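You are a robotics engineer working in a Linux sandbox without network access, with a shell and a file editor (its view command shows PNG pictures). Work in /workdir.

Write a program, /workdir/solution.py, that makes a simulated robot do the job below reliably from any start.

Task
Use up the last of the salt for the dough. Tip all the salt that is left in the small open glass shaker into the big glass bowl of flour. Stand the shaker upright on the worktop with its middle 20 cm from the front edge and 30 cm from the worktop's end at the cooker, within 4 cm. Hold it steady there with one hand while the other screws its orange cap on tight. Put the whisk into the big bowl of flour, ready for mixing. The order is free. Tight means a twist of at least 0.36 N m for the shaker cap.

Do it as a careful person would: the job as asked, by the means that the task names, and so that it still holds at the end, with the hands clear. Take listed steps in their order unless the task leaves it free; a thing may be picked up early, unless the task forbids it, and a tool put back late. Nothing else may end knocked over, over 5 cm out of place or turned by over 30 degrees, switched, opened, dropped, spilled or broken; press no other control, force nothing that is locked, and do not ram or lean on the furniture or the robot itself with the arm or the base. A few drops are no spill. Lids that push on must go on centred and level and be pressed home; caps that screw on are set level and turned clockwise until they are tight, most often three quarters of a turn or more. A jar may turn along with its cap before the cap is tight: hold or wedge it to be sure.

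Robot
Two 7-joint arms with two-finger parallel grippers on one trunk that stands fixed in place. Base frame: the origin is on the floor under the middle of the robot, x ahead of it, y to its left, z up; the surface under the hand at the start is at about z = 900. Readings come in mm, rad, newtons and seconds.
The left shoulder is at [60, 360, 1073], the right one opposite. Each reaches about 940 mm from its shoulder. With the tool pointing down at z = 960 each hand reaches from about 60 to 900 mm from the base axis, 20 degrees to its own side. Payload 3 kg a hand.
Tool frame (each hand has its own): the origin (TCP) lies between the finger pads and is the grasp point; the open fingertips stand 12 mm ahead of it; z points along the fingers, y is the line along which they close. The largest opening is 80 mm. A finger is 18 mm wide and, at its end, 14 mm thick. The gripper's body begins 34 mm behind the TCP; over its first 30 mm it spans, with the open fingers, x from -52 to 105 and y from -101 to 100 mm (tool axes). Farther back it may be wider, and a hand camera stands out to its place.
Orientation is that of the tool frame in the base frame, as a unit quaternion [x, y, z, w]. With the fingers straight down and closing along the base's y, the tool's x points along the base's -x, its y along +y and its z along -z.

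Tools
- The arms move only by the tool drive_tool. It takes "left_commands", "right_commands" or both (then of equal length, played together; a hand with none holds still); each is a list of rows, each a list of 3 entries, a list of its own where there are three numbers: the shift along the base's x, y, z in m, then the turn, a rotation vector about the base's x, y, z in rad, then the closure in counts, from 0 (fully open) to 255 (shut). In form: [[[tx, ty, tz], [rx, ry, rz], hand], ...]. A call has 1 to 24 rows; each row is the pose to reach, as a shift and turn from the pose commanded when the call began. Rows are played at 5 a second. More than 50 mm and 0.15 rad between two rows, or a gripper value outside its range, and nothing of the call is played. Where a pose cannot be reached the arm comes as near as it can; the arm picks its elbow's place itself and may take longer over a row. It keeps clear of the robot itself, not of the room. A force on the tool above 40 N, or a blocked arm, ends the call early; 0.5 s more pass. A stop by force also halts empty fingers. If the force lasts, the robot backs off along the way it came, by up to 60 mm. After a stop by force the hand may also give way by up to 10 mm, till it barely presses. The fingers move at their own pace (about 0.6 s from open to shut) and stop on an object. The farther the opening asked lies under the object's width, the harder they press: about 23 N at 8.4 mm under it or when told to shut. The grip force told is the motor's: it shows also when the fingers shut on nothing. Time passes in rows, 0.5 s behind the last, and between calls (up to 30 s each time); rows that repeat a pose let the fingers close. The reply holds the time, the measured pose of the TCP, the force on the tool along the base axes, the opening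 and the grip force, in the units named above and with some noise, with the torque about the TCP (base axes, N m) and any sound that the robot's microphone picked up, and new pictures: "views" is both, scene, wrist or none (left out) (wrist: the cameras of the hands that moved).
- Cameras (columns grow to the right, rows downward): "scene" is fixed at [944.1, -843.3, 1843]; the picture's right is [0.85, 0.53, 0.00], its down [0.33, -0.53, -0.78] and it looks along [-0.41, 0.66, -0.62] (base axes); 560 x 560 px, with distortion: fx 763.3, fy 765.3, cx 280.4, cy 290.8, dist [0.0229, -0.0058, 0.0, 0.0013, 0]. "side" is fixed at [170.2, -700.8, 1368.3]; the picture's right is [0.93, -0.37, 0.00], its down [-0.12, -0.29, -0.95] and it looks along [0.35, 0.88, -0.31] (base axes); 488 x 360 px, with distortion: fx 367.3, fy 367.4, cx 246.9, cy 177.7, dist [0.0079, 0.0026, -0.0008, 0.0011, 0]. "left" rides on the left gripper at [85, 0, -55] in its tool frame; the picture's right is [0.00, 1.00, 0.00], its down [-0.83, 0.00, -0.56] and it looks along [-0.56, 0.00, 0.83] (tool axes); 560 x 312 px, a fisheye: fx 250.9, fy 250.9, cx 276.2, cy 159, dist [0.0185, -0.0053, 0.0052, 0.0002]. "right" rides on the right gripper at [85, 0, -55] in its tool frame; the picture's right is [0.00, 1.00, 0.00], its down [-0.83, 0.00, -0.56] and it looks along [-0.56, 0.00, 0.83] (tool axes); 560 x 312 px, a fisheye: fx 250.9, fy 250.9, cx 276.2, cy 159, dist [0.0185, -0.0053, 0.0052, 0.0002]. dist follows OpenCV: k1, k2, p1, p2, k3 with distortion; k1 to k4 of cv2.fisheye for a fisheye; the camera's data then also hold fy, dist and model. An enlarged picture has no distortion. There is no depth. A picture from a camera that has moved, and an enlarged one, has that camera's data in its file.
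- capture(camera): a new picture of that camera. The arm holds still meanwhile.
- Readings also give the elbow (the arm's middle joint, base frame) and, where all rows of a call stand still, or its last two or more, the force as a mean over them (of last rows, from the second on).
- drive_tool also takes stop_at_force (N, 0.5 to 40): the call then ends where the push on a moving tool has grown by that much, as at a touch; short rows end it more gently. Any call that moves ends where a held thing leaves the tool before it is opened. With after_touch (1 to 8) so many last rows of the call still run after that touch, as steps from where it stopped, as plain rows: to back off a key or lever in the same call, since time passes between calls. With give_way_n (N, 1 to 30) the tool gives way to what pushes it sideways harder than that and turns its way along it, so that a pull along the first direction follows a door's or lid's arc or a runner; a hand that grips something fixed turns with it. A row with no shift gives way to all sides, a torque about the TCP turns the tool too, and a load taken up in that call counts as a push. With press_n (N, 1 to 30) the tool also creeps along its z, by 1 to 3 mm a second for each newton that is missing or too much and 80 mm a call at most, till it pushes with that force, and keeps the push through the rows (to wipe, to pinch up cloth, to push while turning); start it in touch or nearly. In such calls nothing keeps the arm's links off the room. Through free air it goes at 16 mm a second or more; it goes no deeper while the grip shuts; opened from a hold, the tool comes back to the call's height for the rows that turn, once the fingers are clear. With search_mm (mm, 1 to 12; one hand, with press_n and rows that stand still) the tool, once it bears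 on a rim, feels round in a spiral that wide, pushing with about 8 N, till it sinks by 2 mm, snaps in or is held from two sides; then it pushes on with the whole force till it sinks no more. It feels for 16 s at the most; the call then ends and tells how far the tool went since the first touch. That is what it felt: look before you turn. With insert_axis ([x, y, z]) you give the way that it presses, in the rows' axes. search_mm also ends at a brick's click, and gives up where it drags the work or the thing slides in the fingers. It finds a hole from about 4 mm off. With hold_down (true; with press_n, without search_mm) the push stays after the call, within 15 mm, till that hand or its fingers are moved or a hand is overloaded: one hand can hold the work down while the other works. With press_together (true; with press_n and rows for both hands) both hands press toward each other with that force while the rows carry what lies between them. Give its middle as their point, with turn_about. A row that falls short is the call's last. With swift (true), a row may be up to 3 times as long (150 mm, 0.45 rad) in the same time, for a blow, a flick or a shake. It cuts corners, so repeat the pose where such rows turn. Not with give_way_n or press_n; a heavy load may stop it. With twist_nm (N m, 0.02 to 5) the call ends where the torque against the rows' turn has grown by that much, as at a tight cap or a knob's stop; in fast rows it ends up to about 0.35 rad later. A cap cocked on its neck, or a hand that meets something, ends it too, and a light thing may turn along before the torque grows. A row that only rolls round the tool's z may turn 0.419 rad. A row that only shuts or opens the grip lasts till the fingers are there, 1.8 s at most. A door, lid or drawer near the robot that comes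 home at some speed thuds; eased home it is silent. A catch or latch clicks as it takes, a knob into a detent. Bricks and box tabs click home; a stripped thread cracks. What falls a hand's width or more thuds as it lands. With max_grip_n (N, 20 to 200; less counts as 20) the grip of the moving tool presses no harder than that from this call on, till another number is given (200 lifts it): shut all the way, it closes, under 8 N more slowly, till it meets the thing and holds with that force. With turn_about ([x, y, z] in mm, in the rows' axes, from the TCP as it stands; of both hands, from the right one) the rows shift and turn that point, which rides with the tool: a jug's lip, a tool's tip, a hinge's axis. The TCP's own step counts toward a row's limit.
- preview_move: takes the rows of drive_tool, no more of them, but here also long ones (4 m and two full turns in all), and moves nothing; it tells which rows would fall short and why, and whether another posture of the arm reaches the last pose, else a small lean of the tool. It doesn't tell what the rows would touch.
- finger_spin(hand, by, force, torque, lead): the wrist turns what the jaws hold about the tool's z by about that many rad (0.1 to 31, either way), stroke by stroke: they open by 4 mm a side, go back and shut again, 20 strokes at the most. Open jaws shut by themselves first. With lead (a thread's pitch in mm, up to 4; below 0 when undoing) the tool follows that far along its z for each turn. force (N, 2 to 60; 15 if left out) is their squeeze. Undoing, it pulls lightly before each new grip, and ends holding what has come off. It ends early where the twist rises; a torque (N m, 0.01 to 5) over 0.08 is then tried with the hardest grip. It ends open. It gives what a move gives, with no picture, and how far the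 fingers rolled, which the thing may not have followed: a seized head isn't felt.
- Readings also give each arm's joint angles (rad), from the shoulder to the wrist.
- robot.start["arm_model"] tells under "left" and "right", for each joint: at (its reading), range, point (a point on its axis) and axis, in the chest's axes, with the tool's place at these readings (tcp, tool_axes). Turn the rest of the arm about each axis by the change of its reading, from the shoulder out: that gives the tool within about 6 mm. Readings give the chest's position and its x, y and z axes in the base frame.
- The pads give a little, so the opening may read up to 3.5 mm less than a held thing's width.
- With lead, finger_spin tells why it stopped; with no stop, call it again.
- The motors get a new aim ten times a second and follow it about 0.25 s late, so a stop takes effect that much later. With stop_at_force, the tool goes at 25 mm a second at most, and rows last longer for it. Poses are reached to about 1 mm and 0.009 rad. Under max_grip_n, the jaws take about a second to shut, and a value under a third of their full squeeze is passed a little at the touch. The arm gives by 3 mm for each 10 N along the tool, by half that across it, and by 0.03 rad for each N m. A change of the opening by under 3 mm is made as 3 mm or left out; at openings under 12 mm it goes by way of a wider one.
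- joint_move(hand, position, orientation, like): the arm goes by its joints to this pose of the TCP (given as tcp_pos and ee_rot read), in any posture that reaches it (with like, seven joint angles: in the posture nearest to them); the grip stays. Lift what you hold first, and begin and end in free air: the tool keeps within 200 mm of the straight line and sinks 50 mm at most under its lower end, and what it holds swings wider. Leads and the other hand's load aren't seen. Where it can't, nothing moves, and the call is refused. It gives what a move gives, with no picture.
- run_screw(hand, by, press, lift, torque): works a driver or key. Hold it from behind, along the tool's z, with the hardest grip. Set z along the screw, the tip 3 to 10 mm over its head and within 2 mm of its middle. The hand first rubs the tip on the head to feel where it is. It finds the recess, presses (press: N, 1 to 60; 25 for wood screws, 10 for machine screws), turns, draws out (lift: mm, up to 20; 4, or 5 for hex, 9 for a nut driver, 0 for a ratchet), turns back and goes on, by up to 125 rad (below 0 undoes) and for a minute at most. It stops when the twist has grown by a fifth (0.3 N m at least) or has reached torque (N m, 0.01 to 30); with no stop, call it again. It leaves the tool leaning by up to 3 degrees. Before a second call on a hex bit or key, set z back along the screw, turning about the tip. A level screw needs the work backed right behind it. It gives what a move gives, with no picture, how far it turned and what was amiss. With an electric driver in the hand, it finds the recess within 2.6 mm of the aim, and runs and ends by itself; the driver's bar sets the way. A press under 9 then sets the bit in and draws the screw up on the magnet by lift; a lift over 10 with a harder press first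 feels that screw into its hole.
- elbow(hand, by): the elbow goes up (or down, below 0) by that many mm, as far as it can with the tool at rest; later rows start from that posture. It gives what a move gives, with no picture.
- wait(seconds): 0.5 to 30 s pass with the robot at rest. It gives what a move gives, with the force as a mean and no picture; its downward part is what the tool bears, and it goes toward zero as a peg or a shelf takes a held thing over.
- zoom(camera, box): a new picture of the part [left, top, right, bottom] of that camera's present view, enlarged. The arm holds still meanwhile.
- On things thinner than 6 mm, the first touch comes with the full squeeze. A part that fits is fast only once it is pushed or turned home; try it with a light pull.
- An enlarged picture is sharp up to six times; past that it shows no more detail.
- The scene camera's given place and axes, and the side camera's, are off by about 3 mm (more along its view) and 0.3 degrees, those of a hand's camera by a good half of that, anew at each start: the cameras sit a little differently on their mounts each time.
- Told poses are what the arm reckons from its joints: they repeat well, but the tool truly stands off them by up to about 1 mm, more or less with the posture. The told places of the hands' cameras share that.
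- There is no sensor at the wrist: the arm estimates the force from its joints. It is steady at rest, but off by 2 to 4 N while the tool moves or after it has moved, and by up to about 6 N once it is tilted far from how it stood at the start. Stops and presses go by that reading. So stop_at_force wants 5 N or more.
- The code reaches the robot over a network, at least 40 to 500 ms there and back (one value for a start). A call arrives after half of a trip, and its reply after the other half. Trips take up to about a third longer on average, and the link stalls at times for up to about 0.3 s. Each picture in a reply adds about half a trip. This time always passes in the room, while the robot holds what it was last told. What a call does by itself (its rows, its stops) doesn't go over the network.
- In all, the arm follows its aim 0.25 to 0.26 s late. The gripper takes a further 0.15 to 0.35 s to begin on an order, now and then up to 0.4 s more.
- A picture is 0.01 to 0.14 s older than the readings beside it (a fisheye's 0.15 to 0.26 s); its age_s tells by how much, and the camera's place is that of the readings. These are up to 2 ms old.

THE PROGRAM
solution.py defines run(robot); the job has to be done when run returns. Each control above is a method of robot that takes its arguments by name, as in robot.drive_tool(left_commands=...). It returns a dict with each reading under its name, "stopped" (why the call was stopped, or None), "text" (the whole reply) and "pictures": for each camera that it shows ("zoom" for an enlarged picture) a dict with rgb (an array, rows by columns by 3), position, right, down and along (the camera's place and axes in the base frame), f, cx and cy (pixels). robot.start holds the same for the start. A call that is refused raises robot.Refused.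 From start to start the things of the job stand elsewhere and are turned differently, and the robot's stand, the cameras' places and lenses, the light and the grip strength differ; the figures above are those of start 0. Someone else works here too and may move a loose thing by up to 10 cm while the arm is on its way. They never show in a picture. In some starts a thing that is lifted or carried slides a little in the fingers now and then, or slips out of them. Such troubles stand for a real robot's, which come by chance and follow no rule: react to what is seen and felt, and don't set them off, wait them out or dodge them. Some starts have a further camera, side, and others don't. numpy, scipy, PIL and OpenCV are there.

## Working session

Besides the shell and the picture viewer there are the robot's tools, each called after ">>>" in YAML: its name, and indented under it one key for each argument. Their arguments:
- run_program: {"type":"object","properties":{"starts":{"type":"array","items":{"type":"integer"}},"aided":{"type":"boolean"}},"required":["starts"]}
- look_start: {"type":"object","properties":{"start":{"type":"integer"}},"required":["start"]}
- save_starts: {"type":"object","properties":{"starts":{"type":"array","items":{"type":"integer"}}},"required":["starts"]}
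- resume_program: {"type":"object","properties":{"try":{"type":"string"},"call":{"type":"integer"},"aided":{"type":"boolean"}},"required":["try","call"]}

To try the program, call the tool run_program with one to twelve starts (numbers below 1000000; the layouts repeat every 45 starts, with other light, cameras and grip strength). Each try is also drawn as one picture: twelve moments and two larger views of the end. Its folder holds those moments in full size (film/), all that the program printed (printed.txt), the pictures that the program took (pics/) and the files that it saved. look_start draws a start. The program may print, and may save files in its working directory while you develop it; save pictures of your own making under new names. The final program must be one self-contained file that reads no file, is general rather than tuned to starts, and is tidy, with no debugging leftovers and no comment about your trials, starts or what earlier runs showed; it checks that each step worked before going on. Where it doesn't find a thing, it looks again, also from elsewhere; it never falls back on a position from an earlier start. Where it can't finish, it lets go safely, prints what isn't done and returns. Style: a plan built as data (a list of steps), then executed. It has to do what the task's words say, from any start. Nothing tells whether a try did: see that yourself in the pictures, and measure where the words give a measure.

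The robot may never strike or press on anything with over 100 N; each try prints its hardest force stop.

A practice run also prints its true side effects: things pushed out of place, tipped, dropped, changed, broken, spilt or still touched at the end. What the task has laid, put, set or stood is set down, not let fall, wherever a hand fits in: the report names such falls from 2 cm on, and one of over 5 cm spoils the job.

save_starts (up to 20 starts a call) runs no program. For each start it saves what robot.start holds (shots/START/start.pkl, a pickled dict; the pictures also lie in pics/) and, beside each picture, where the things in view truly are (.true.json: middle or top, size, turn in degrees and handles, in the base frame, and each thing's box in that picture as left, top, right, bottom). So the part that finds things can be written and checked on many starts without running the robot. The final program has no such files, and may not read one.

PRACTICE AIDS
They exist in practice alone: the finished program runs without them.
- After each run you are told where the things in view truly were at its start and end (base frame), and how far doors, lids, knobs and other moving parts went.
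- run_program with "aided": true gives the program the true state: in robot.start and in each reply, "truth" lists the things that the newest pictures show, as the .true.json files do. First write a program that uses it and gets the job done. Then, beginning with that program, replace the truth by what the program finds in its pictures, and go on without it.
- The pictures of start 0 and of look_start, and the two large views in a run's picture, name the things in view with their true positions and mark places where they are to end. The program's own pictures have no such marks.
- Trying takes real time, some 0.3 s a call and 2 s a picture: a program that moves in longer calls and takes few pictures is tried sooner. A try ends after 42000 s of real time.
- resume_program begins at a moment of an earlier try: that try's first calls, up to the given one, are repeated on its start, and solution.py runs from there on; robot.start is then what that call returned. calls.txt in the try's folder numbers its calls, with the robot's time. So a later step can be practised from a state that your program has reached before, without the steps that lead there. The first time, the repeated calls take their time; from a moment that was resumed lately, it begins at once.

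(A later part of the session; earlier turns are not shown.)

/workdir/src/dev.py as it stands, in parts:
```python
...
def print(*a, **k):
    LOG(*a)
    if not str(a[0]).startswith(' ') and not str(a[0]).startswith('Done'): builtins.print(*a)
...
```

>>> run_program:
  starts: [5400,5450,5496,5549,5613,5660,5711,5722,5789,5844,5871,5920]

```text
start 5400: the program ran to its end; ended at 286 s after 155 calls; force stops 0; side effects: none; picture: runs/040_start5400/film.png
truly, at the start (base frame, mm): salt shaker middle [738.0, -44.0, 949.0], turned -180.0 degrees; glass mixing bowl middle [454.0, 34.0, 959.0], turned 171.0 degrees; worktop front top [475.0, 300.0, 900.0], turned -90.0 degrees; whisk middle [445.0, 413.0, 922.0], turned 154.0 degrees; shaker cap middle [430.0, -150.0, 911.0], turned -90.0 degrees
truly, at the end (base frame, mm): salt shaker middle [554.0, -162.0, 949.0], turned 175.0 degrees; glass mixing bowl middle [454.0, 34.0, 959.0], turned 171.0 degrees; worktop front top [475.0, 300.0, 900.0], turned -90.0 degrees; whisk middle [466.0, 61.0, 993.0], turned -115.0 degrees; shaker cap middle [554.0, -162.0, 991.0], turned 178.0 degrees
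truly, parts that move: kitchen scale tare button slides from 0 (shut) to 2 (open) mm: -0 at the start, -0 to -0 on the way, -0 at the end; top baking unit drawer slides from 0 (shut) to 475 (open) mm: 0 at the start, 0 to 0 on the way, 0 at the end; cooker front left knob turns from 180 (shut) to 0 (open) degrees: 180 at the start, 180 to 180 on the way, 180 at the end
Done: find the worktop's corner and the bowl.
Done: tip the salt into the bowl.
Done: stand the shaker in its place and screw its cap on.
Done: put the whisk into the bowl.

start 5450: the program ran to its end; ended at 317 s after 155 calls; force stops 0; side effects: none; picture: runs/040_start5450/film.png
truly, at the start (base frame, mm): salt shaker middle [684.0, -260.0, 949.0], turned 152.0 degrees; glass mixing bowl middle [590.0, 20.0, 959.0], turned -90.0 degrees; worktop front top [525.0, 250.0, 900.0], turned -90.0 degrees; whisk middle [500.0, 396.0, 922.0], turned -160.0 degrees; shaker cap middle [480.0, -200.0, 911.0], turned -90.0 degrees
truly, at the end (base frame, mm): salt shaker middle [599.0, -214.0, 949.0], turned 135.0 degrees; glass mixing bowl middle [590.0, 20.0, 959.0], turned -90.0 degrees; worktop front top [525.0, 250.0, 900.0], turned -90.0 degrees; whisk middle [599.0, 40.0, 990.0], turned -121.0 degrees; kitchen scale tare button middle [702.0, 96.0, 919.0], slid to -0.0 (shut 0.0, open 2.0); kitchen scale middle [785.0, 155.0, 909.0], turned -87.0 degrees; teaspoon middle [790.0, 300.0, 907.0], turned 2.0 degrees; pastry brush middle [800.0, 360.0, 906.0], turned -2.0 degrees; shaker cap middle [599.0, -214.0, 991.0], turned -167.0 degrees
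truly, parts that move: top baking unit drawer slides from 0 (shut) to 475 (open) mm: 0 at the start, 0 to 0 on the way, 0 at the end; kitchen scale tare button slides from 0 (shut) to 2 (open) mm: -0 at the start, -0 to -0 on the way, -0 at the end; second baking unit drawer slides from 0 (shut) to 475 (open) mm: 0 at the start, 0 to 0 on the way, 0 at the end; cooker front left knob turns from 180 (shut) to 0 (open) degrees: 180 at the start, 180 to 180 on the way, 180 at the end
Done: find the worktop's corner and the bowl.
Done: tip the salt into the bowl.
Done: stand the shaker in its place and screw its cap on.
Done: put the whisk into the bowl.

start 5496: the program ran to its end; ended at 348 s after 175 calls; force stops 0; side effects: none; picture: runs/040_start5496/film.png
truly, at the start (base frame, mm): salt shaker middle [784.0, -104.0, 949.0], turned -151.0 degrees; glass mixing bowl middle [573.0, 80.0, 959.0], turned 90.0 degrees; worktop front top [575.0, 300.0, 900.0], turned -90.0 degrees; whisk middle [589.0, 426.0, 922.0], turned -110.0 degrees; shaker cap middle [530.0, -150.0, 911.0], turned -90.0 degrees; kitchen scale tare button middle [752.0, 145.0, 919.0], slid to -0.0 (shut 0.0, open 2.0); kitchen scale middle [835.0, 205.0, 909.0], turned -87.0 degrees
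truly, at the end (base frame, mm): salt shaker middle [653.0, -146.0, 949.0], turned -160.0 degrees; glass mixing bowl middle [573.0, 80.0, 959.0], turned 90.0 degrees; worktop front top [575.0, 300.0, 900.0], turned -90.0 degrees; whisk middle [576.0, 103.0, 990.0], turned -108.0 degrees
truly, parts that move: kitchen scale tare button slides from 0 (shut) to 2 (open) mm: -0 at the start, -0 to -0 on the way, -0 at the end; top baking unit drawer slides from 0 (shut) to 475 (open) mm: 0 at the start, 0 to 0 on the way, 0 at the end; second baking unit drawer slides from 0 (shut) to 475 (open) mm: 0 at the start, 0 to 0 on the way, 0 at the end; cooker front left knob turns from 180 (shut) to 0 (open) degrees: 180 at the start, 180 to 180 on the way, 180 at the end
While trying to tip the salt into the bowl: the right hand was stopped: stopped in row 5 (right hand): the held thing left the tool; the commanded pose is now the measured one.
Done: find the worktop's corner and the bowl.
Done: tip the salt into the bowl.
Done: stand the shaker in its place and screw its cap on.
Done: put the whisk into the bowl.

start 5549: the program ran to its end; ended at 308 s after 155 calls; force stops 0; side effects: none; picture: runs/040_start5549/film.png
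truly, at the start (base frame, mm): salt shaker middle [805.0, 96.0, 949.0], turned 26.0 degrees; glass mixing bowl middle [549.0, 102.0, 959.0], turned -102.0 degrees; worktop front top [575.0, 350.0, 900.0], turned -90.0 degrees; whisk middle [596.0, 503.0, 922.0], turned -119.0 degrees; shaker cap middle [530.0, -100.0, 911.0], turned -90.0 degrees
truly, at the end (base frame, mm): salt shaker middle [655.0, -115.0, 949.0], turned 49.0 degrees; glass mixing bowl middle [549.0, 102.0, 959.0], turned -102.0 degrees; worktop front top [575.0, 350.0, 900.0], turned -90.0 degrees; whisk middle [557.0, 124.0, 991.0], turned -119.0 degrees
truly, parts that move: kitchen scale tare button slides from 0 (shut) to 2 (open) mm: -0 at the start, -0 to -0 on the way, -0 at the end; top baking unit drawer slides from 0 (shut) to 475 (open) mm: 0 at the start, 0 to 0 on the way, 0 at the end; cooker front left knob turns from 180 (shut) to 0 (open) degrees: 180 at the start, 180 to 180 on the way, 180 at the end
Done: find the worktop's corner and the bowl.
Done: tip the salt into the bowl.
Done: stand the shaker in its place and screw its cap on.
Done: put the whisk into the bowl.

start 5613: the program ran to its end; ended at 335 s after 163 calls; force stops 0; side effects: none; picture: runs/040_start5613/film.png
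truly, at the start (base frame, mm): salt shaker middle [648.0, -183.0, 949.0], turned -99.0 degrees; glass mixing bowl middle [468.0, 50.0, 959.0], turned -92.0 degrees; worktop front top [475.0, 250.0, 900.0], turned -90.0 degrees; whisk middle [451.0, 389.0, 922.0], turned -33.0 degrees
truly, at the end (base frame, mm): salt shaker middle [549.0, -199.0, 949.0], turned -100.0 degrees; glass mixing bowl middle [468.0, 50.0, 959.0], turned -92.0 degrees; worktop front top [475.0, 250.0, 900.0], turned -90.0 degrees; whisk middle [471.0, 72.0, 990.0], turned -104.0 degrees; shaker cap middle [549.0, -199.0, 991.0], turned -167.0 degrees
truly, parts that move: kitchen scale tare button slides from 0 (shut) to 2 (open) mm: -0 at the start, -0 to -0 on the way, -0 at the end; top baking unit drawer slides from 0 (shut) to 475 (open) mm: 0 at the start, 0 to 0 on the way, 0 at the end; second baking unit drawer slides from 0 (shut) to 475 (open) mm: 0 at the start, 0 to 0 on the way, 0 at the end; cooker front left knob turns from 180 (shut) to 0 (open) degrees: 180 at the start, 180 to 180 on the way, 180 at the end; right baking cupboard door turns from 0 (shut) to 108 (open) degrees: 0 at the start, 0 to 0 on the way, 0 at the end
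Done: find the worktop's corner and the bowl.
Done: tip the salt into the bowl.
Done: stand the shaker in its place and screw its cap on.
Done: put the whisk into the bowl.

start 5660: the program ran to its end; ended at 290 s after 158 calls; force stops 0; side effects: none; picture: runs/040_start5660/film.png
truly, at the start (base frame, mm): salt shaker middle [799.0, -127.0, 949.0], turned 11.0 degrees; glass mixing bowl middle [540.0, 20.0, 959.0], turned -90.0 degrees; worktop front top [475.0, 250.0, 900.0], turned -90.0 degrees; whisk middle [458.0, 291.0, 922.0], turned 23.0 degrees; kitchen scale tare button middle [652.0, 95.0, 919.0], slid to -0.0 (shut 0.0, open 2.0); kitchen scale middle [735.0, 155.0, 909.0], turned -87.0 degrees
truly, at the end (base frame, mm): salt shaker middle [552.0, -212.0, 949.0], turned -16.0 degrees; glass mixing bowl middle [540.0, 20.0, 959.0], turned -90.0 degrees; worktop front top [475.0, 250.0, 900.0], turned -90.0 degrees; whisk middle [543.0, 42.0, 990.0], turned -107.0 degrees; shaker cap middle [552.0, -212.0, 991.0], turned -163.0 degrees
truly, parts that move: kitchen scale tare button slides from 0 (shut) to 2 (open) mm: -0 at the start, -0 to -0 on the way, -0 at the end; top baking unit drawer slides from 0 (shut) to 475 (open) mm: 0 at the start, 0 to 0 on the way, 0 at the end; second baking unit drawer slides from 0 (shut) to 475 (open) mm: 0 at the start, 0 to 0 on the way, 0 at the end; cooker front left knob turns from 180 (shut) to 0 (open) degrees: 180 at the start, 180 to 180 on the way, 180 at the end; right baking cupboard door turns from 0 (shut) to 108 (open) degrees: 0 at the start, 0 to 0 on the way, 0 at the end
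Done: find the worktop's corner and the bowl.
Done: tip the salt into the bowl.
Done: stand the shaker in its place and screw its cap on.
Done: put the whisk into the bowl.

start 5711: the program ran to its end; ended at 298 s after 160 calls; force stops 0; side effects: none; picture: runs/040_start5711/film.png
truly, at the start (base frame, mm): salt shaker middle [828.0, 42.0, 949.0], turned 73.0 degrees; glass mixing bowl middle [590.0, 70.0, 959.0], turned -90.0 degrees; worktop front top [525.0, 300.0, 900.0], turned -90.0 degrees; whisk middle [525.0, 443.0, 922.0], turned 36.0 degrees; shaker cap middle [480.0, -150.0, 911.0], turned -90.0 degrees; kitchen scale tare button middle [702.0, 146.0, 919.0], slid to -0.0 (shut 0.0, open 2.0)
truly, at the end (base frame, mm): salt shaker middle [602.0, -163.0, 949.0], turned 102.0 degrees; glass mixing bowl middle [590.0, 70.0, 959.0], turned -90.0 degrees; worktop front top [525.0, 300.0, 900.0], turned -90.0 degrees; whisk middle [596.0, 91.0, 990.0], turned -105.0 degrees
truly, parts that move: kitchen scale tare button slides from 0 (shut) to 2 (open) mm: -0 at the start, -0 to -0 on the way, -0 at the end; top baking unit drawer slides from 0 (shut) to 475 (open) mm: 0 at the start, 0 to 0 on the way, 0 at the end; second baking unit drawer slides from 0 (shut) to 475 (open) mm: 0 at the start, 0 to 0 on the way, 0 at the end; cooker front left knob turns from 180 (shut) to 0 (open) degrees: 180 at the start, 180 to 180 on the way, 180 at the end; right baking cupboard door turns from 0 (shut) to 108 (open) degrees: 0 at the start, 0 to 0 on the way, 0 at the end
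Done: find the worktop's corner and the bowl.
Done: tip the salt into the bowl.
Done: stand the shaker in its place and screw its cap on.
Done: put the whisk into the bowl.

start 5722: the program ran to its end; ended at 282 s after 156 calls; force stops 0; side effects: none; picture: runs/040_start5722/film.png
truly, at the start (base frame, mm): salt shaker middle [819.0, 6.0, 949.0], turned 73.0 degrees; glass mixing bowl middle [540.0, 70.0, 959.0], turned -90.0 degrees; worktop front top [475.0, 300.0, 900.0], turned -90.0 degrees; whisk middle [442.0, 463.0, 922.0], turned 47.0 degrees; shaker cap middle [430.0, -150.0, 911.0], turned -90.0 degrees
truly, at the end (base frame, mm): salt shaker middle [553.0, -163.0, 949.0], turned 115.0 degrees; glass mixing bowl middle [540.0, 70.0, 959.0], turned -90.0 degrees; worktop front top [475.0, 300.0, 900.0], turned -90.0 degrees; whisk middle [546.0, 91.0, 991.0], turned -104.0 degrees; shaker cap middle [553.0, -163.0, 991.0], turned -162.0 degrees
truly, parts that move: kitchen scale tare button slides from 0 (shut) to 2 (open) mm: -0 at the start, -0 to -0 on the way, -0 at the end; top baking unit drawer slides from 0 (shut) to 475 (open) mm: 0 at the start, 0 to 0 on the way, 0 at the end; second baking unit drawer slides from 0 (shut) to 475 (open) mm: 0 at the start, 0 to 0 on the way, 0 at the end; cooker front left knob turns from 180 (shut) to 0 (open) degrees: 180 at the start, 180 to 180 on the way, 180 at the end; right baking cupboard door turns from 0 (shut) to 108 (open) degrees: 0 at the start, 0 to 0 on the way, 0 at the end
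Done: find the worktop's corner and the bowl.
Done: tip the salt into the bowl.
Done: stand the shaker in its place and screw its cap on.
Done: put the whisk into the bowl.

start 5789: the program ran to its end; ended at 365 s after 176 calls; force stops 0; side effects: none; picture: runs/040_start5789/film.png
truly, at the start (base frame, mm): salt shaker middle [841.0, -53.0, 949.0], turned -55.0 degrees; glass mixing bowl middle [590.0, 70.0, 959.0], turned -90.0 degrees; worktop front top [525.0, 300.0, 900.0], turned -90.0 degrees; whisk middle [615.0, 415.0, 922.0], turned -89.0 degrees; shaker cap middle [480.0, -150.0, 911.0], turned -90.0 degrees
truly, at the end (base frame, mm): salt shaker middle [602.0, -165.0, 949.0], turned -67.0 degrees; glass mixing bowl middle [590.0, 70.0, 959.0], turned -90.0 degrees; worktop front top [525.0, 300.0, 900.0], turned -90.0 degrees; whisk middle [594.0, 92.0, 991.0], turned -109.0 degrees
truly, parts that move: kitchen scale tare button slides from 0 (shut) to 2 (open) mm: -0 at the start, -0 to -0 on the way, -0 at the end; top baking unit drawer slides from 0 (shut) to 475 (open) mm: 0 at the start, 0 to 0 on the way, 0 at the end; second baking unit drawer slides from 0 (shut) to 475 (open) mm: 0 at the start, 0 to 0 on the way, 0 at the end; cooker front left knob turns from 180 (shut) to 0 (open) degrees: 180 at the start, 180 to 180 on the way, 180 at the end
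While trying to tip the salt into the bowl: the right hand was stopped: stopped in row 6 (right hand): the held thing left the tool; the commanded pose is now the measured one.
Done: find the worktop's corner and the bowl.
Done: tip the salt into the bowl.
Done: stand the shaker in its place and screw its cap on.
Done: put the whisk into the bowl.

start 5844: the program ran to its end; ended at 362 s after 160 calls; force stops 0; side effects: none; picture: runs/040_start5844/film.png
truly, at the start (base frame, mm): salt shaker middle [904.0, -292.0, 949.0], turned 144.0 degrees; glass mixing bowl middle [750.0, -14.0, 959.0], turned -135.0 degrees; worktop front top [866.0, 195.0, 900.0], turned -135.0 degrees; whisk middle [862.0, 302.0, 922.0], turned -122.0 degrees
truly, at the end (base frame, mm): salt shaker middle [589.0, -190.0, 949.0], turned 160.0 degrees; glass mixing bowl middle [750.0, -14.0, 959.0], turned -135.0 degrees; worktop front top [866.0, 195.0, 900.0], turned -135.0 degrees; whisk middle [767.0, 0.0, 991.0], turned -143.0 degrees; shaker cap middle [589.0, -190.0, 991.0], turned 156.0 degrees
truly, parts that move: top baking unit drawer slides from 0 (shut) to 475 (open) mm: 0 at the start, 0 to 0 on the way, 0 at the end; second baking unit drawer slides from 0 (shut) to 475 (open) mm: 0 at the start, 0 to 0 on the way, 0 at the end; cooker front left knob turns from 180 (shut) to 0 (open) degrees: 180 at the start, 180 to 180 on the way, 180 at the end; right baking cupboard door turns from 0 (shut) to 108 (open) degrees: 0 at the start, 0 to 0 on the way, 0 at the end
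Done: find the worktop's corner and the bowl.
Done: tip the salt into the bowl.
Done: stand the shaker in its place and screw its cap on.
Done: put the whisk into the bowl.

start 5871: the program ran to its end; ended at 286 s after 156 calls; force stops 0; side effects: none; picture: runs/040_start5871/film.png
truly, at the start (base frame, mm): salt shaker middle [787.0, -93.0, 949.0], turned 146.0 degrees; glass mixing bowl middle [507.0, 47.0, 959.0], turned 91.0 degrees; worktop front top [525.0, 300.0, 900.0], turned -90.0 degrees; whisk middle [482.0, 403.0, 922.0], turned 110.0 degrees
truly, at the end (base frame, mm): salt shaker middle [606.0, -162.0, 949.0], turned 145.0 degrees; glass mixing bowl middle [507.0, 47.0, 959.0], turned 91.0 degrees; worktop front top [525.0, 300.0, 900.0], turned -90.0 degrees; whisk middle [511.0, 69.0, 990.0], turned -100.0 degrees
truly, parts that move: kitchen scale tare button slides from 0 (shut) to 2 (open) mm: -0 at the start, -0 to -0 on the way, -0 at the end; top baking unit drawer slides from 0 (shut) to 475 (open) mm: 0 at the start, 0 to 0 on the way, 0 at the end; second baking unit drawer slides from 0 (shut) to 475 (open) mm: 0 at the start, 0 to 0 on the way, 0 at the end; cooker front left knob turns from 180 (shut) to 0 (open) degrees: 180 at the start, 180 to 180 on the way, 180 at the end; right baking cupboard door turns from 0 (shut) to 108 (open) degrees: 0 at the start, 0 to 0 on the way, 0 at the end
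Done: find the worktop's corner and the bowl.
Done: tip the salt into the bowl.
Done: stand the shaker in its place and screw its cap on.
Done: put the whisk into the bowl.

start 5920: the program ran to its end; ended at 286 s after 155 calls; force stops 0; side effects: none; picture: runs/040_start5920/film.png
truly, at the start (base frame, mm): salt shaker middle [783.0, -120.0, 949.0], turned -104.0 degrees; glass mixing bowl middle [542.0, 183.0, 959.0], turned 94.0 degrees; worktop front top [575.0, 350.0, 900.0], turned -90.0 degrees; whisk middle [527.0, 544.0, 922.0], turned -99.0 degrees
truly, at the end (base frame, mm): salt shaker middle [649.0, -100.0, 949.0], turned -112.0 degrees; glass mixing bowl middle [542.0, 183.0, 959.0], turned 94.0 degrees; worktop front top [575.0, 350.0, 900.0], turned -90.0 degrees; whisk middle [548.0, 205.0, 991.0], turned -99.0 degrees
truly, parts that move: kitchen scale tare button slides from 0 (shut) to 2 (open) mm: -0 at the start, -0 to -0 on the way, -0 at the end; top baking unit drawer slides from 0 (shut) to 475 (open) mm: 0 at the start, 0 to 0 on the way, 0 at the end; second baking unit drawer slides from 0 (shut) to 475 (open) mm: 0 at the start, 0 to 0 on the way, 0 at the end; cooker front left knob turns from 180 (shut) to 0 (open) degrees: 180 at the start, 180 to 180 on the way, 180 at the end; right baking cupboard door turns from 0 (shut) to 108 (open) degrees: 0 at the start, 0 to 0 on the way, 0 at the end
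Done: find the worktop's corner and the bowl.
Done: tip the salt into the bowl.
Done: stand the shaker in its place and screw its cap on.
Done: put the whisk into the bowl.
```

View /workdir/runs/040_start5789/film.png

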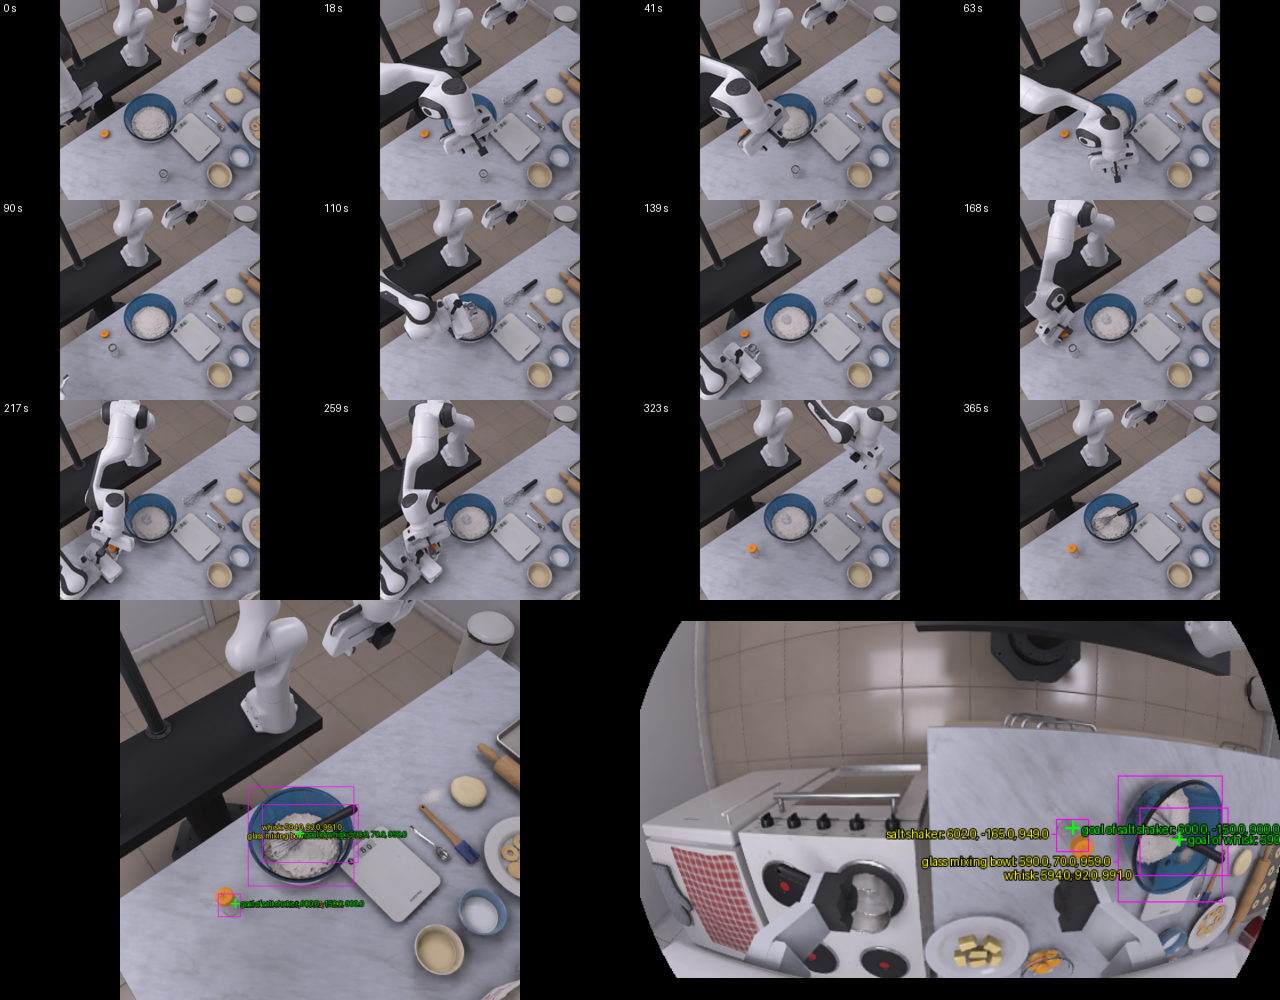

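```bash
cd /workdir; ls runs/040_start5496 runs/040_start5496/film; ls runs/040_start5496/pics | grep png | tail -8; for s in 5496 5789; do sed -n 18,48p runs/040_start$s/calls.txt | tr '\n' ';'; echo; done
```

```text
runs/040_start5496:
calls.txt
film
film.png
pics
printed.txt
solution.py

runs/040_start5496/film:
00_0s.png
01_21s.png
02_43s.png
03_60s.png
04_86s.png
05_106s.png
06_136s.png
07_162s.png
08_204s.png
09_240s.png
10_298s.png
11_348s.png
185_left.png
186_left.png
190_left.png
192_left.png
197_left.png
199_left.png
203_right.png
212_left.png
18 23.2 s drive_tool;19 26.6 s drive_tool;20 28.3 s drive_tool;21 28.6 s capture;22 30.4 s drive_tool;23 32.1 s drive_tool;24 33.5 s drive_tool;25 35.5 s drive_tool;26 37.8 s drive_tool;27 41.2 s joint_move;28 43.3 s drive_tool;29 43.6 s capture;30 44.8 s zoom;31 45.2 s capture;32 49.6 s joint_move;33 51.1 s drive_tool;34 52.9 s drive_tool;35 53.1 s zoom;36 54.9 s drive_tool;37 55.1 s zoom;38 57.0 s drive_tool;39 60.4 s drive_tool;40 62.1 s drive_tool;41 62.4 s capture;42 64.2 s drive_tool;43 66.3 s drive_tool;44 68.9 s drive_tool;45 70.8 s drive_tool;46 72.6 s drive_tool;47 75.2 s drive_tool;48 80.2 s joint_move;
18 25.5 s drive_tool;19 29.0 s drive_tool;20 31.0 s drive_tool;21 31.3 s capture;22 33.2 s drive_tool;23 35.1 s drive_tool;24 36.5 s drive_tool;25 38.5 s drive_tool;26 41.0 s drive_tool;27 45.7 s joint_move;28 48.1 s drive_tool;29 48.4 s capture;30 49.7 s zoom;31 50.2 s capture;32 52.9 s drive_tool;33 56.7 s joint_move;34 58.6 s drive_tool;35 60.5 s drive_tool;36 60.8 s zoom;37 62.6 s drive_tool;38 62.9 s zoom;39 65.0 s drive_tool;40 68.5 s drive_tool;41 70.5 s drive_tool;42 70.8 s capture;43 72.7 s drive_tool;44 76.1 s drive_tool;45 78.8 s drive_tool;46 80.8 s drive_tool;47 82.6 s drive_tool;48 85.3 s drive_tool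;
```

```bash
cd /workdir; python3 - <<'EOF'
from PIL import Image, ImageDraw
import glob
S=[5400,5450,5496,5549,5613,5660,5711,5722,5789,5844,5871,5920]
im=Image.new('RGB',(4*420,3*420))
for k,s in enumerate(S):
    f=sorted(glob.glob(f'runs/040_start{s}/film/*.png'))[-1]
    a=Image.open(f).convert('RGB').resize((420,420),Image.LANCZOS); ImageDraw.Draw(a).text((4,4),str(s),fill=(255,255,0))
    im.paste(a,(k%4*420,k//4*420))
im.save('/tmp/ends.png')
im=Image.new('RGB',(6*280,2*280))
for k,s in enumerate(S):
    f=sorted(glob.glob(f'runs/040_start{s}/pics/*zoom*.png'))
    print(s,[x.split('/')[-1] for x in f[-4:]])
    a=Image.open(f[-1]).convert('RGB').resize((280,280),Image.LANCZOS); ImageDraw.Draw(a).text((4,4),str(s),fill=(255,255,0))
    im.paste(a,(k%6*280,k//6*280))
im.save('/tmp/caps.png')
EOF
```

```text
5400 ['093_zoom.png', '100_zoom.png', '101_zoom.png', '157_zoom.png']
5450 ['094_zoom.png', '101_zoom.png', '102_zoom.png', '158_zoom.png']
5496 ['119_zoom.png', '125_zoom.png', '126_zoom.png', '181_zoom.png']
5549 ['094_zoom.png', '101_zoom.png', '102_zoom.png', '158_zoom.png']
5613 ['095_zoom.png', '102_zoom.png', '103_zoom.png', '168_zoom.png']
5660 ['094_zoom.png', '101_zoom.png', '102_zoom.png', '158_zoom.png']
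5711 ['093_zoom.png', '099_zoom.png', '100_zoom.png', '161_zoom.png']
5722 ['094_zoom.png', '100_zoom.png', '101_zoom.png', '157_zoom.png']
5789 ['120_zoom.png', '126_zoom.png', '127_zoom.png', '182_zoom.png']
5844 ['096_zoom.png', '103_zoom.png', '104_zoom.png', '164_zoom.png']
5871 ['093_zoom.png', '100_zoom.png', '101_zoom.png', '157_zoom.png']
5920 ['093_zoom.png', '100_zoom.png', '101_zoom.png', '157_zoom.png']
```

View /tmp/ends.png

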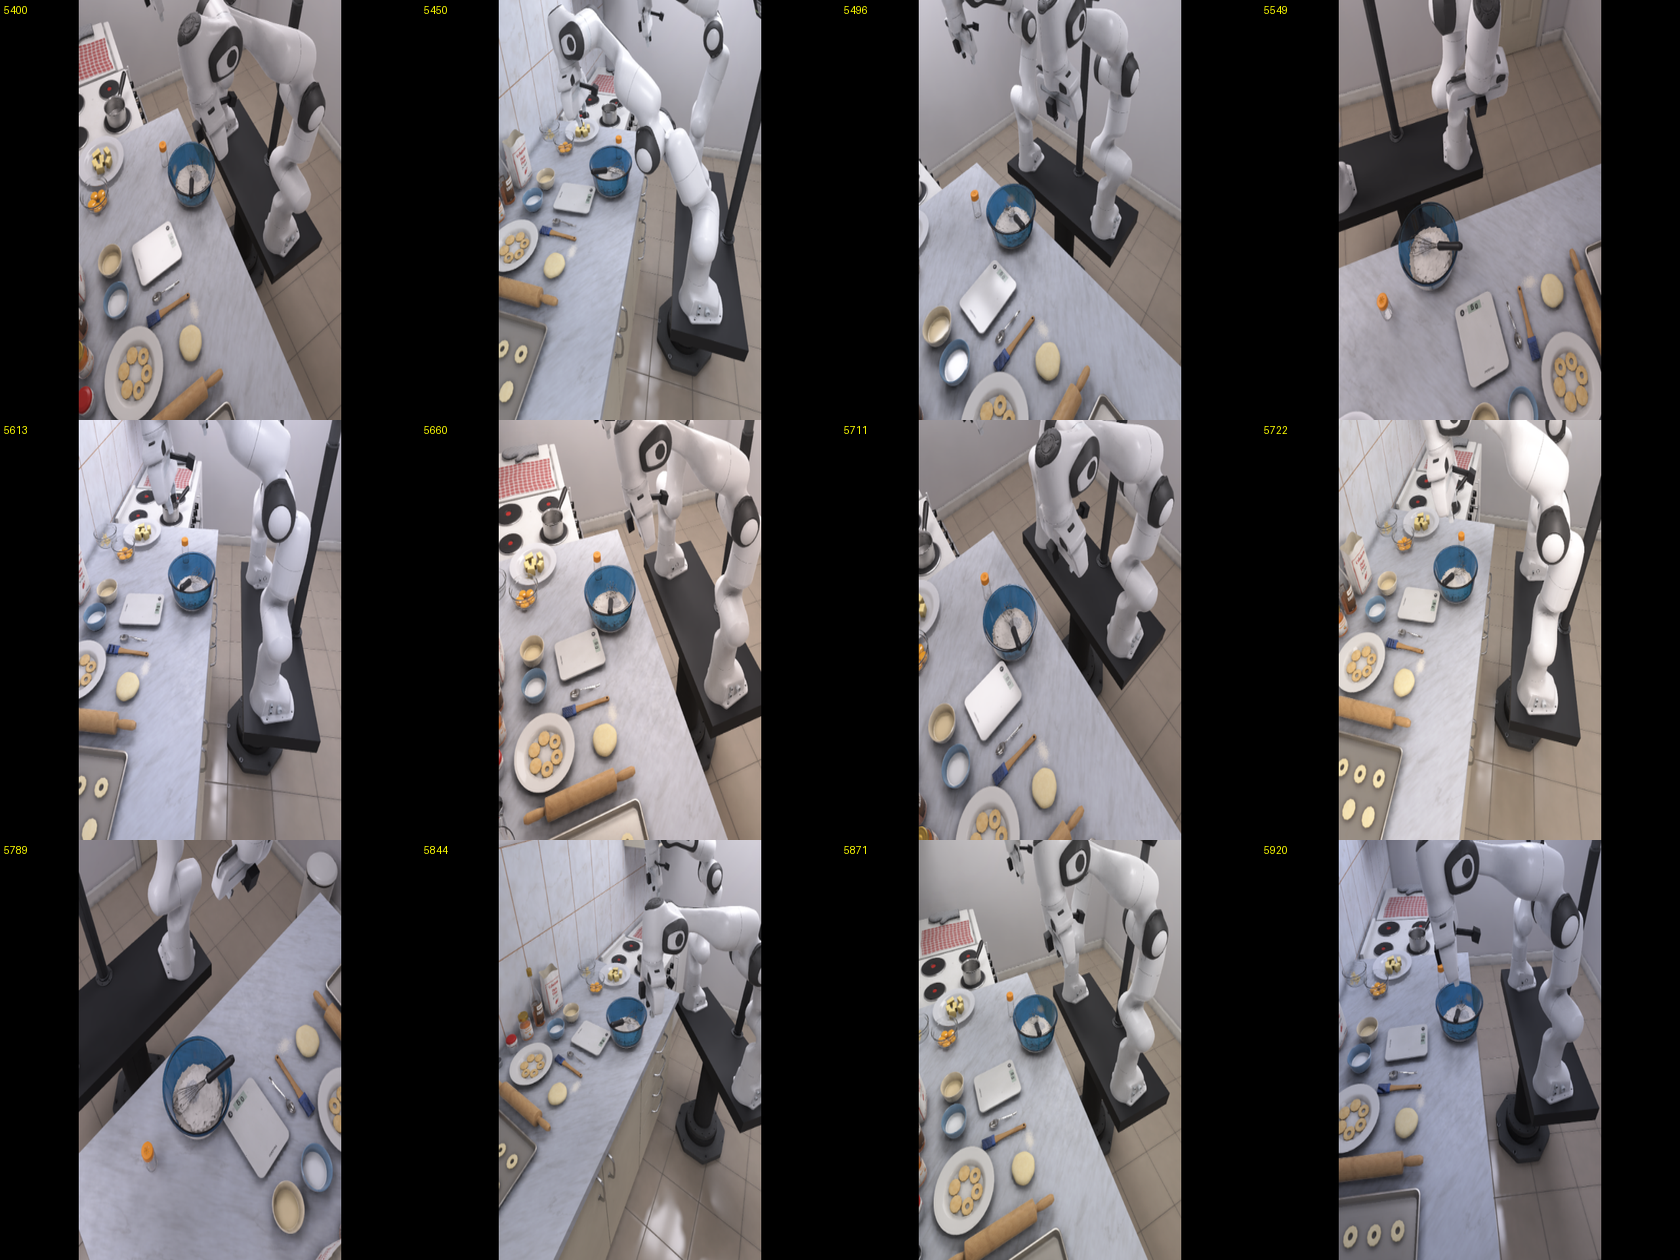

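View /tmp/caps.png

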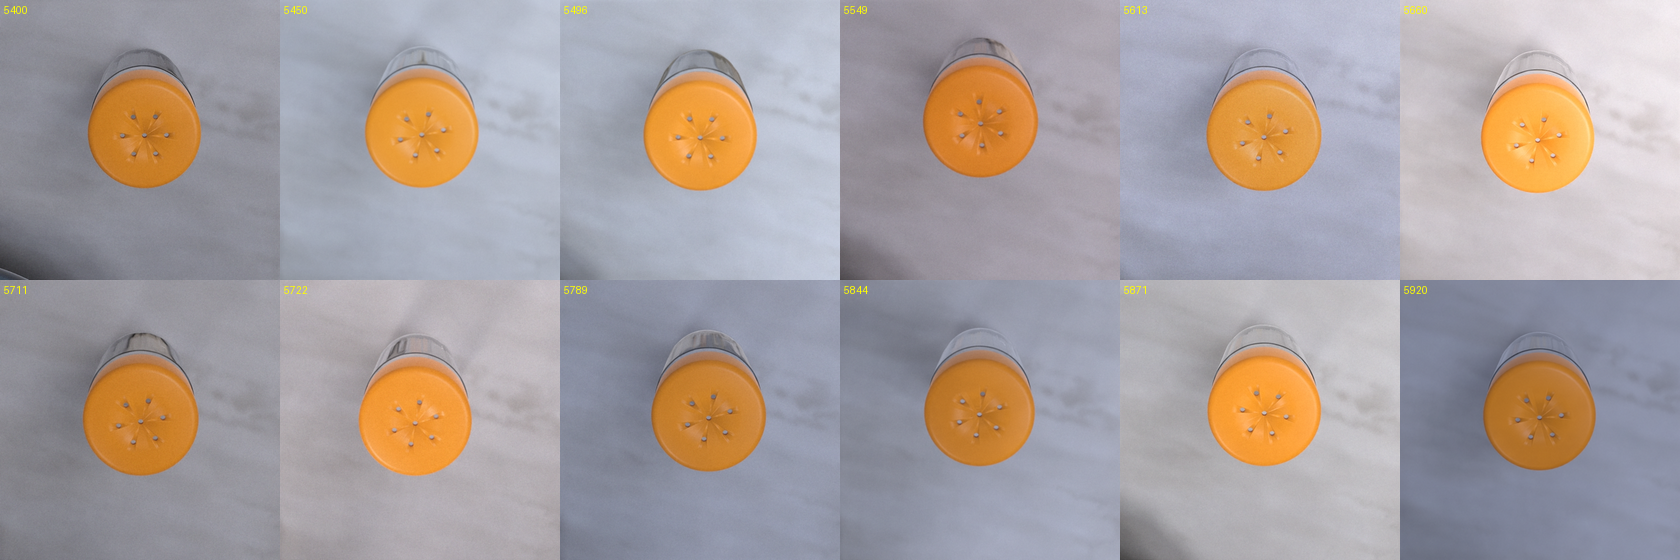

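```bash
cd /workdir; cmp solution.py keep_040.py && cmp solution.py runs/040_start5920/solution.py && echo same-as-tried; grep -n -i "open(\|pickle\|truth\|\.save\|imwrite\|debug\|trial\|start [0-9]\|layout" solution.py; grep -n "^import\|^from\|print(" solution.py; python3 - <<'EOF'
from PIL import Image, ImageDraw
import glob
S=[5400,5450,5496,5549,5613,5660,5711,5722,5789,5844,5871,5920]
im=Image.new('RGB',(6*280,3*280))
for k,s in enumerate(S):
    calls=[l.split() for l in open(f'runs/040_start{s}/calls.txt')]
    w=[i for i,c in enumerate(calls) if c[-1]=='wait'][-1]
    nz=sum(c[-1]=='zoom' for c in calls[:w])
    f=sorted(glob.glob(f'runs/040_start{s}/pics/*zoom*.png'))
    a=Image.open(f[nz+2]).convert('RGB').resize((280,280),Image.LANCZOS); ImageDraw.Draw(a).text((4,4),f'{s} after',fill=(255,255,0))
    im.paste(a,(k%6*280,k//6*280))
    if s==5549:
        for j,n in enumerate((nz-3,nz+1)):
            a=Image.open(f[n]).convert('RGB').resize((280,280),Image.LANCZOS); ImageDraw.Draw(a).text((4,4),f'{s} '+('before','after')[j],fill=(255,255,0))
            im.paste(a,(j*280,560))
im.save('/tmp/empty.png')
EOF
```

```text
same-as-tried
5:import functools
6:from collections import namedtuple
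8:import cv2
9:import numpy as np
10:from scipy import ndimage, optimize, spatial
11:from scipy.spatial.transform import Rotation
1441:                print(f"While letting go: {trouble}.")
1466:            print(f"While trying to {step.goal}: {trouble}.")
1477:        print(f"{'Done' if step in done else 'NOT done'}: {step.goal}.")
```

View /tmp/empty.png

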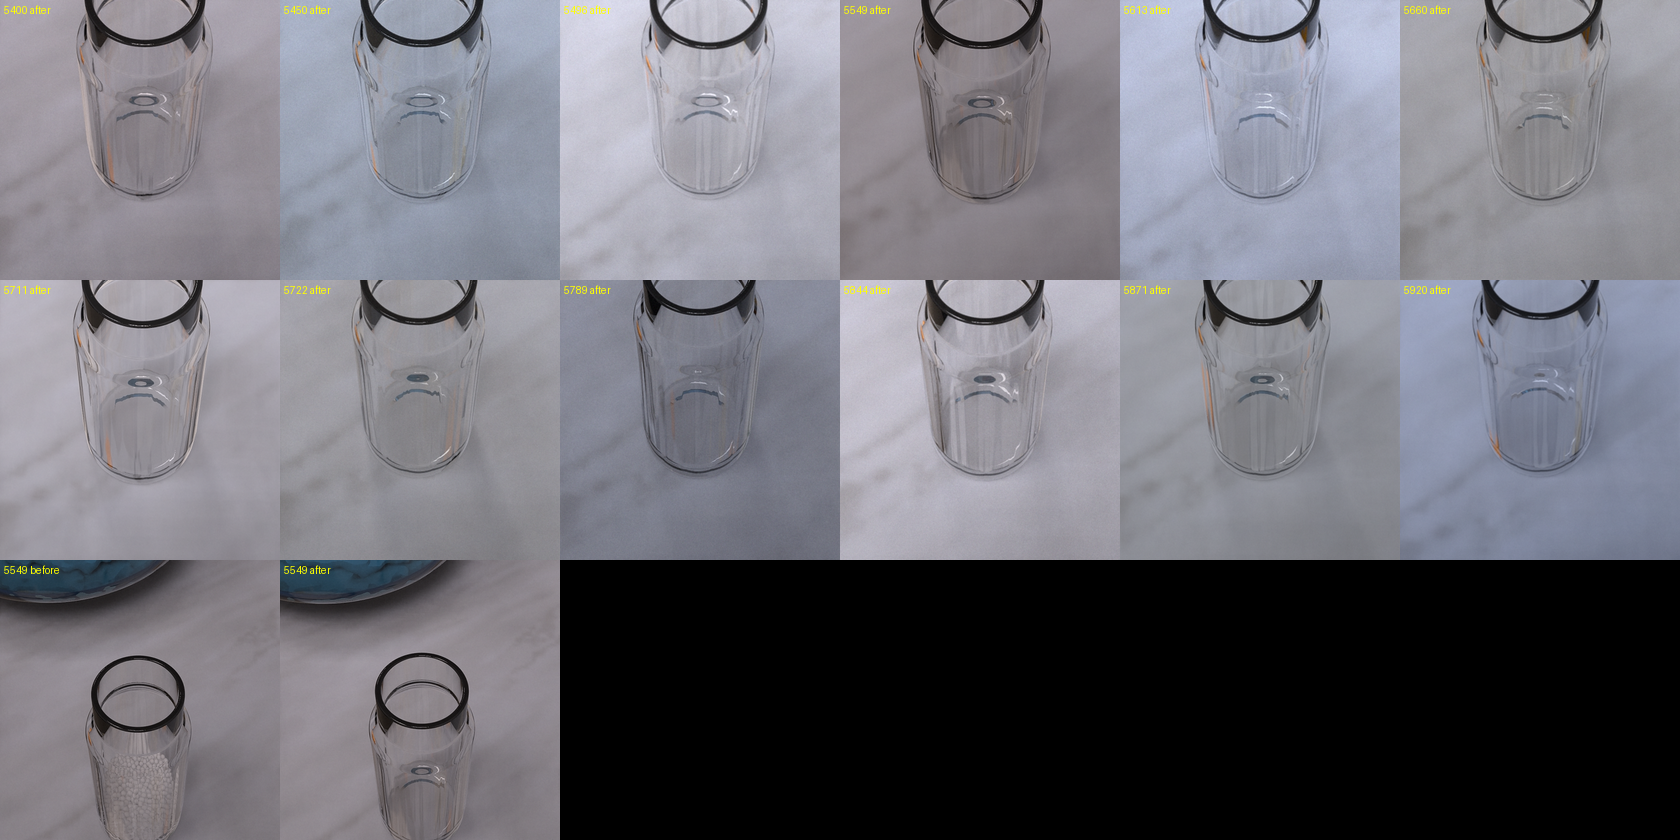

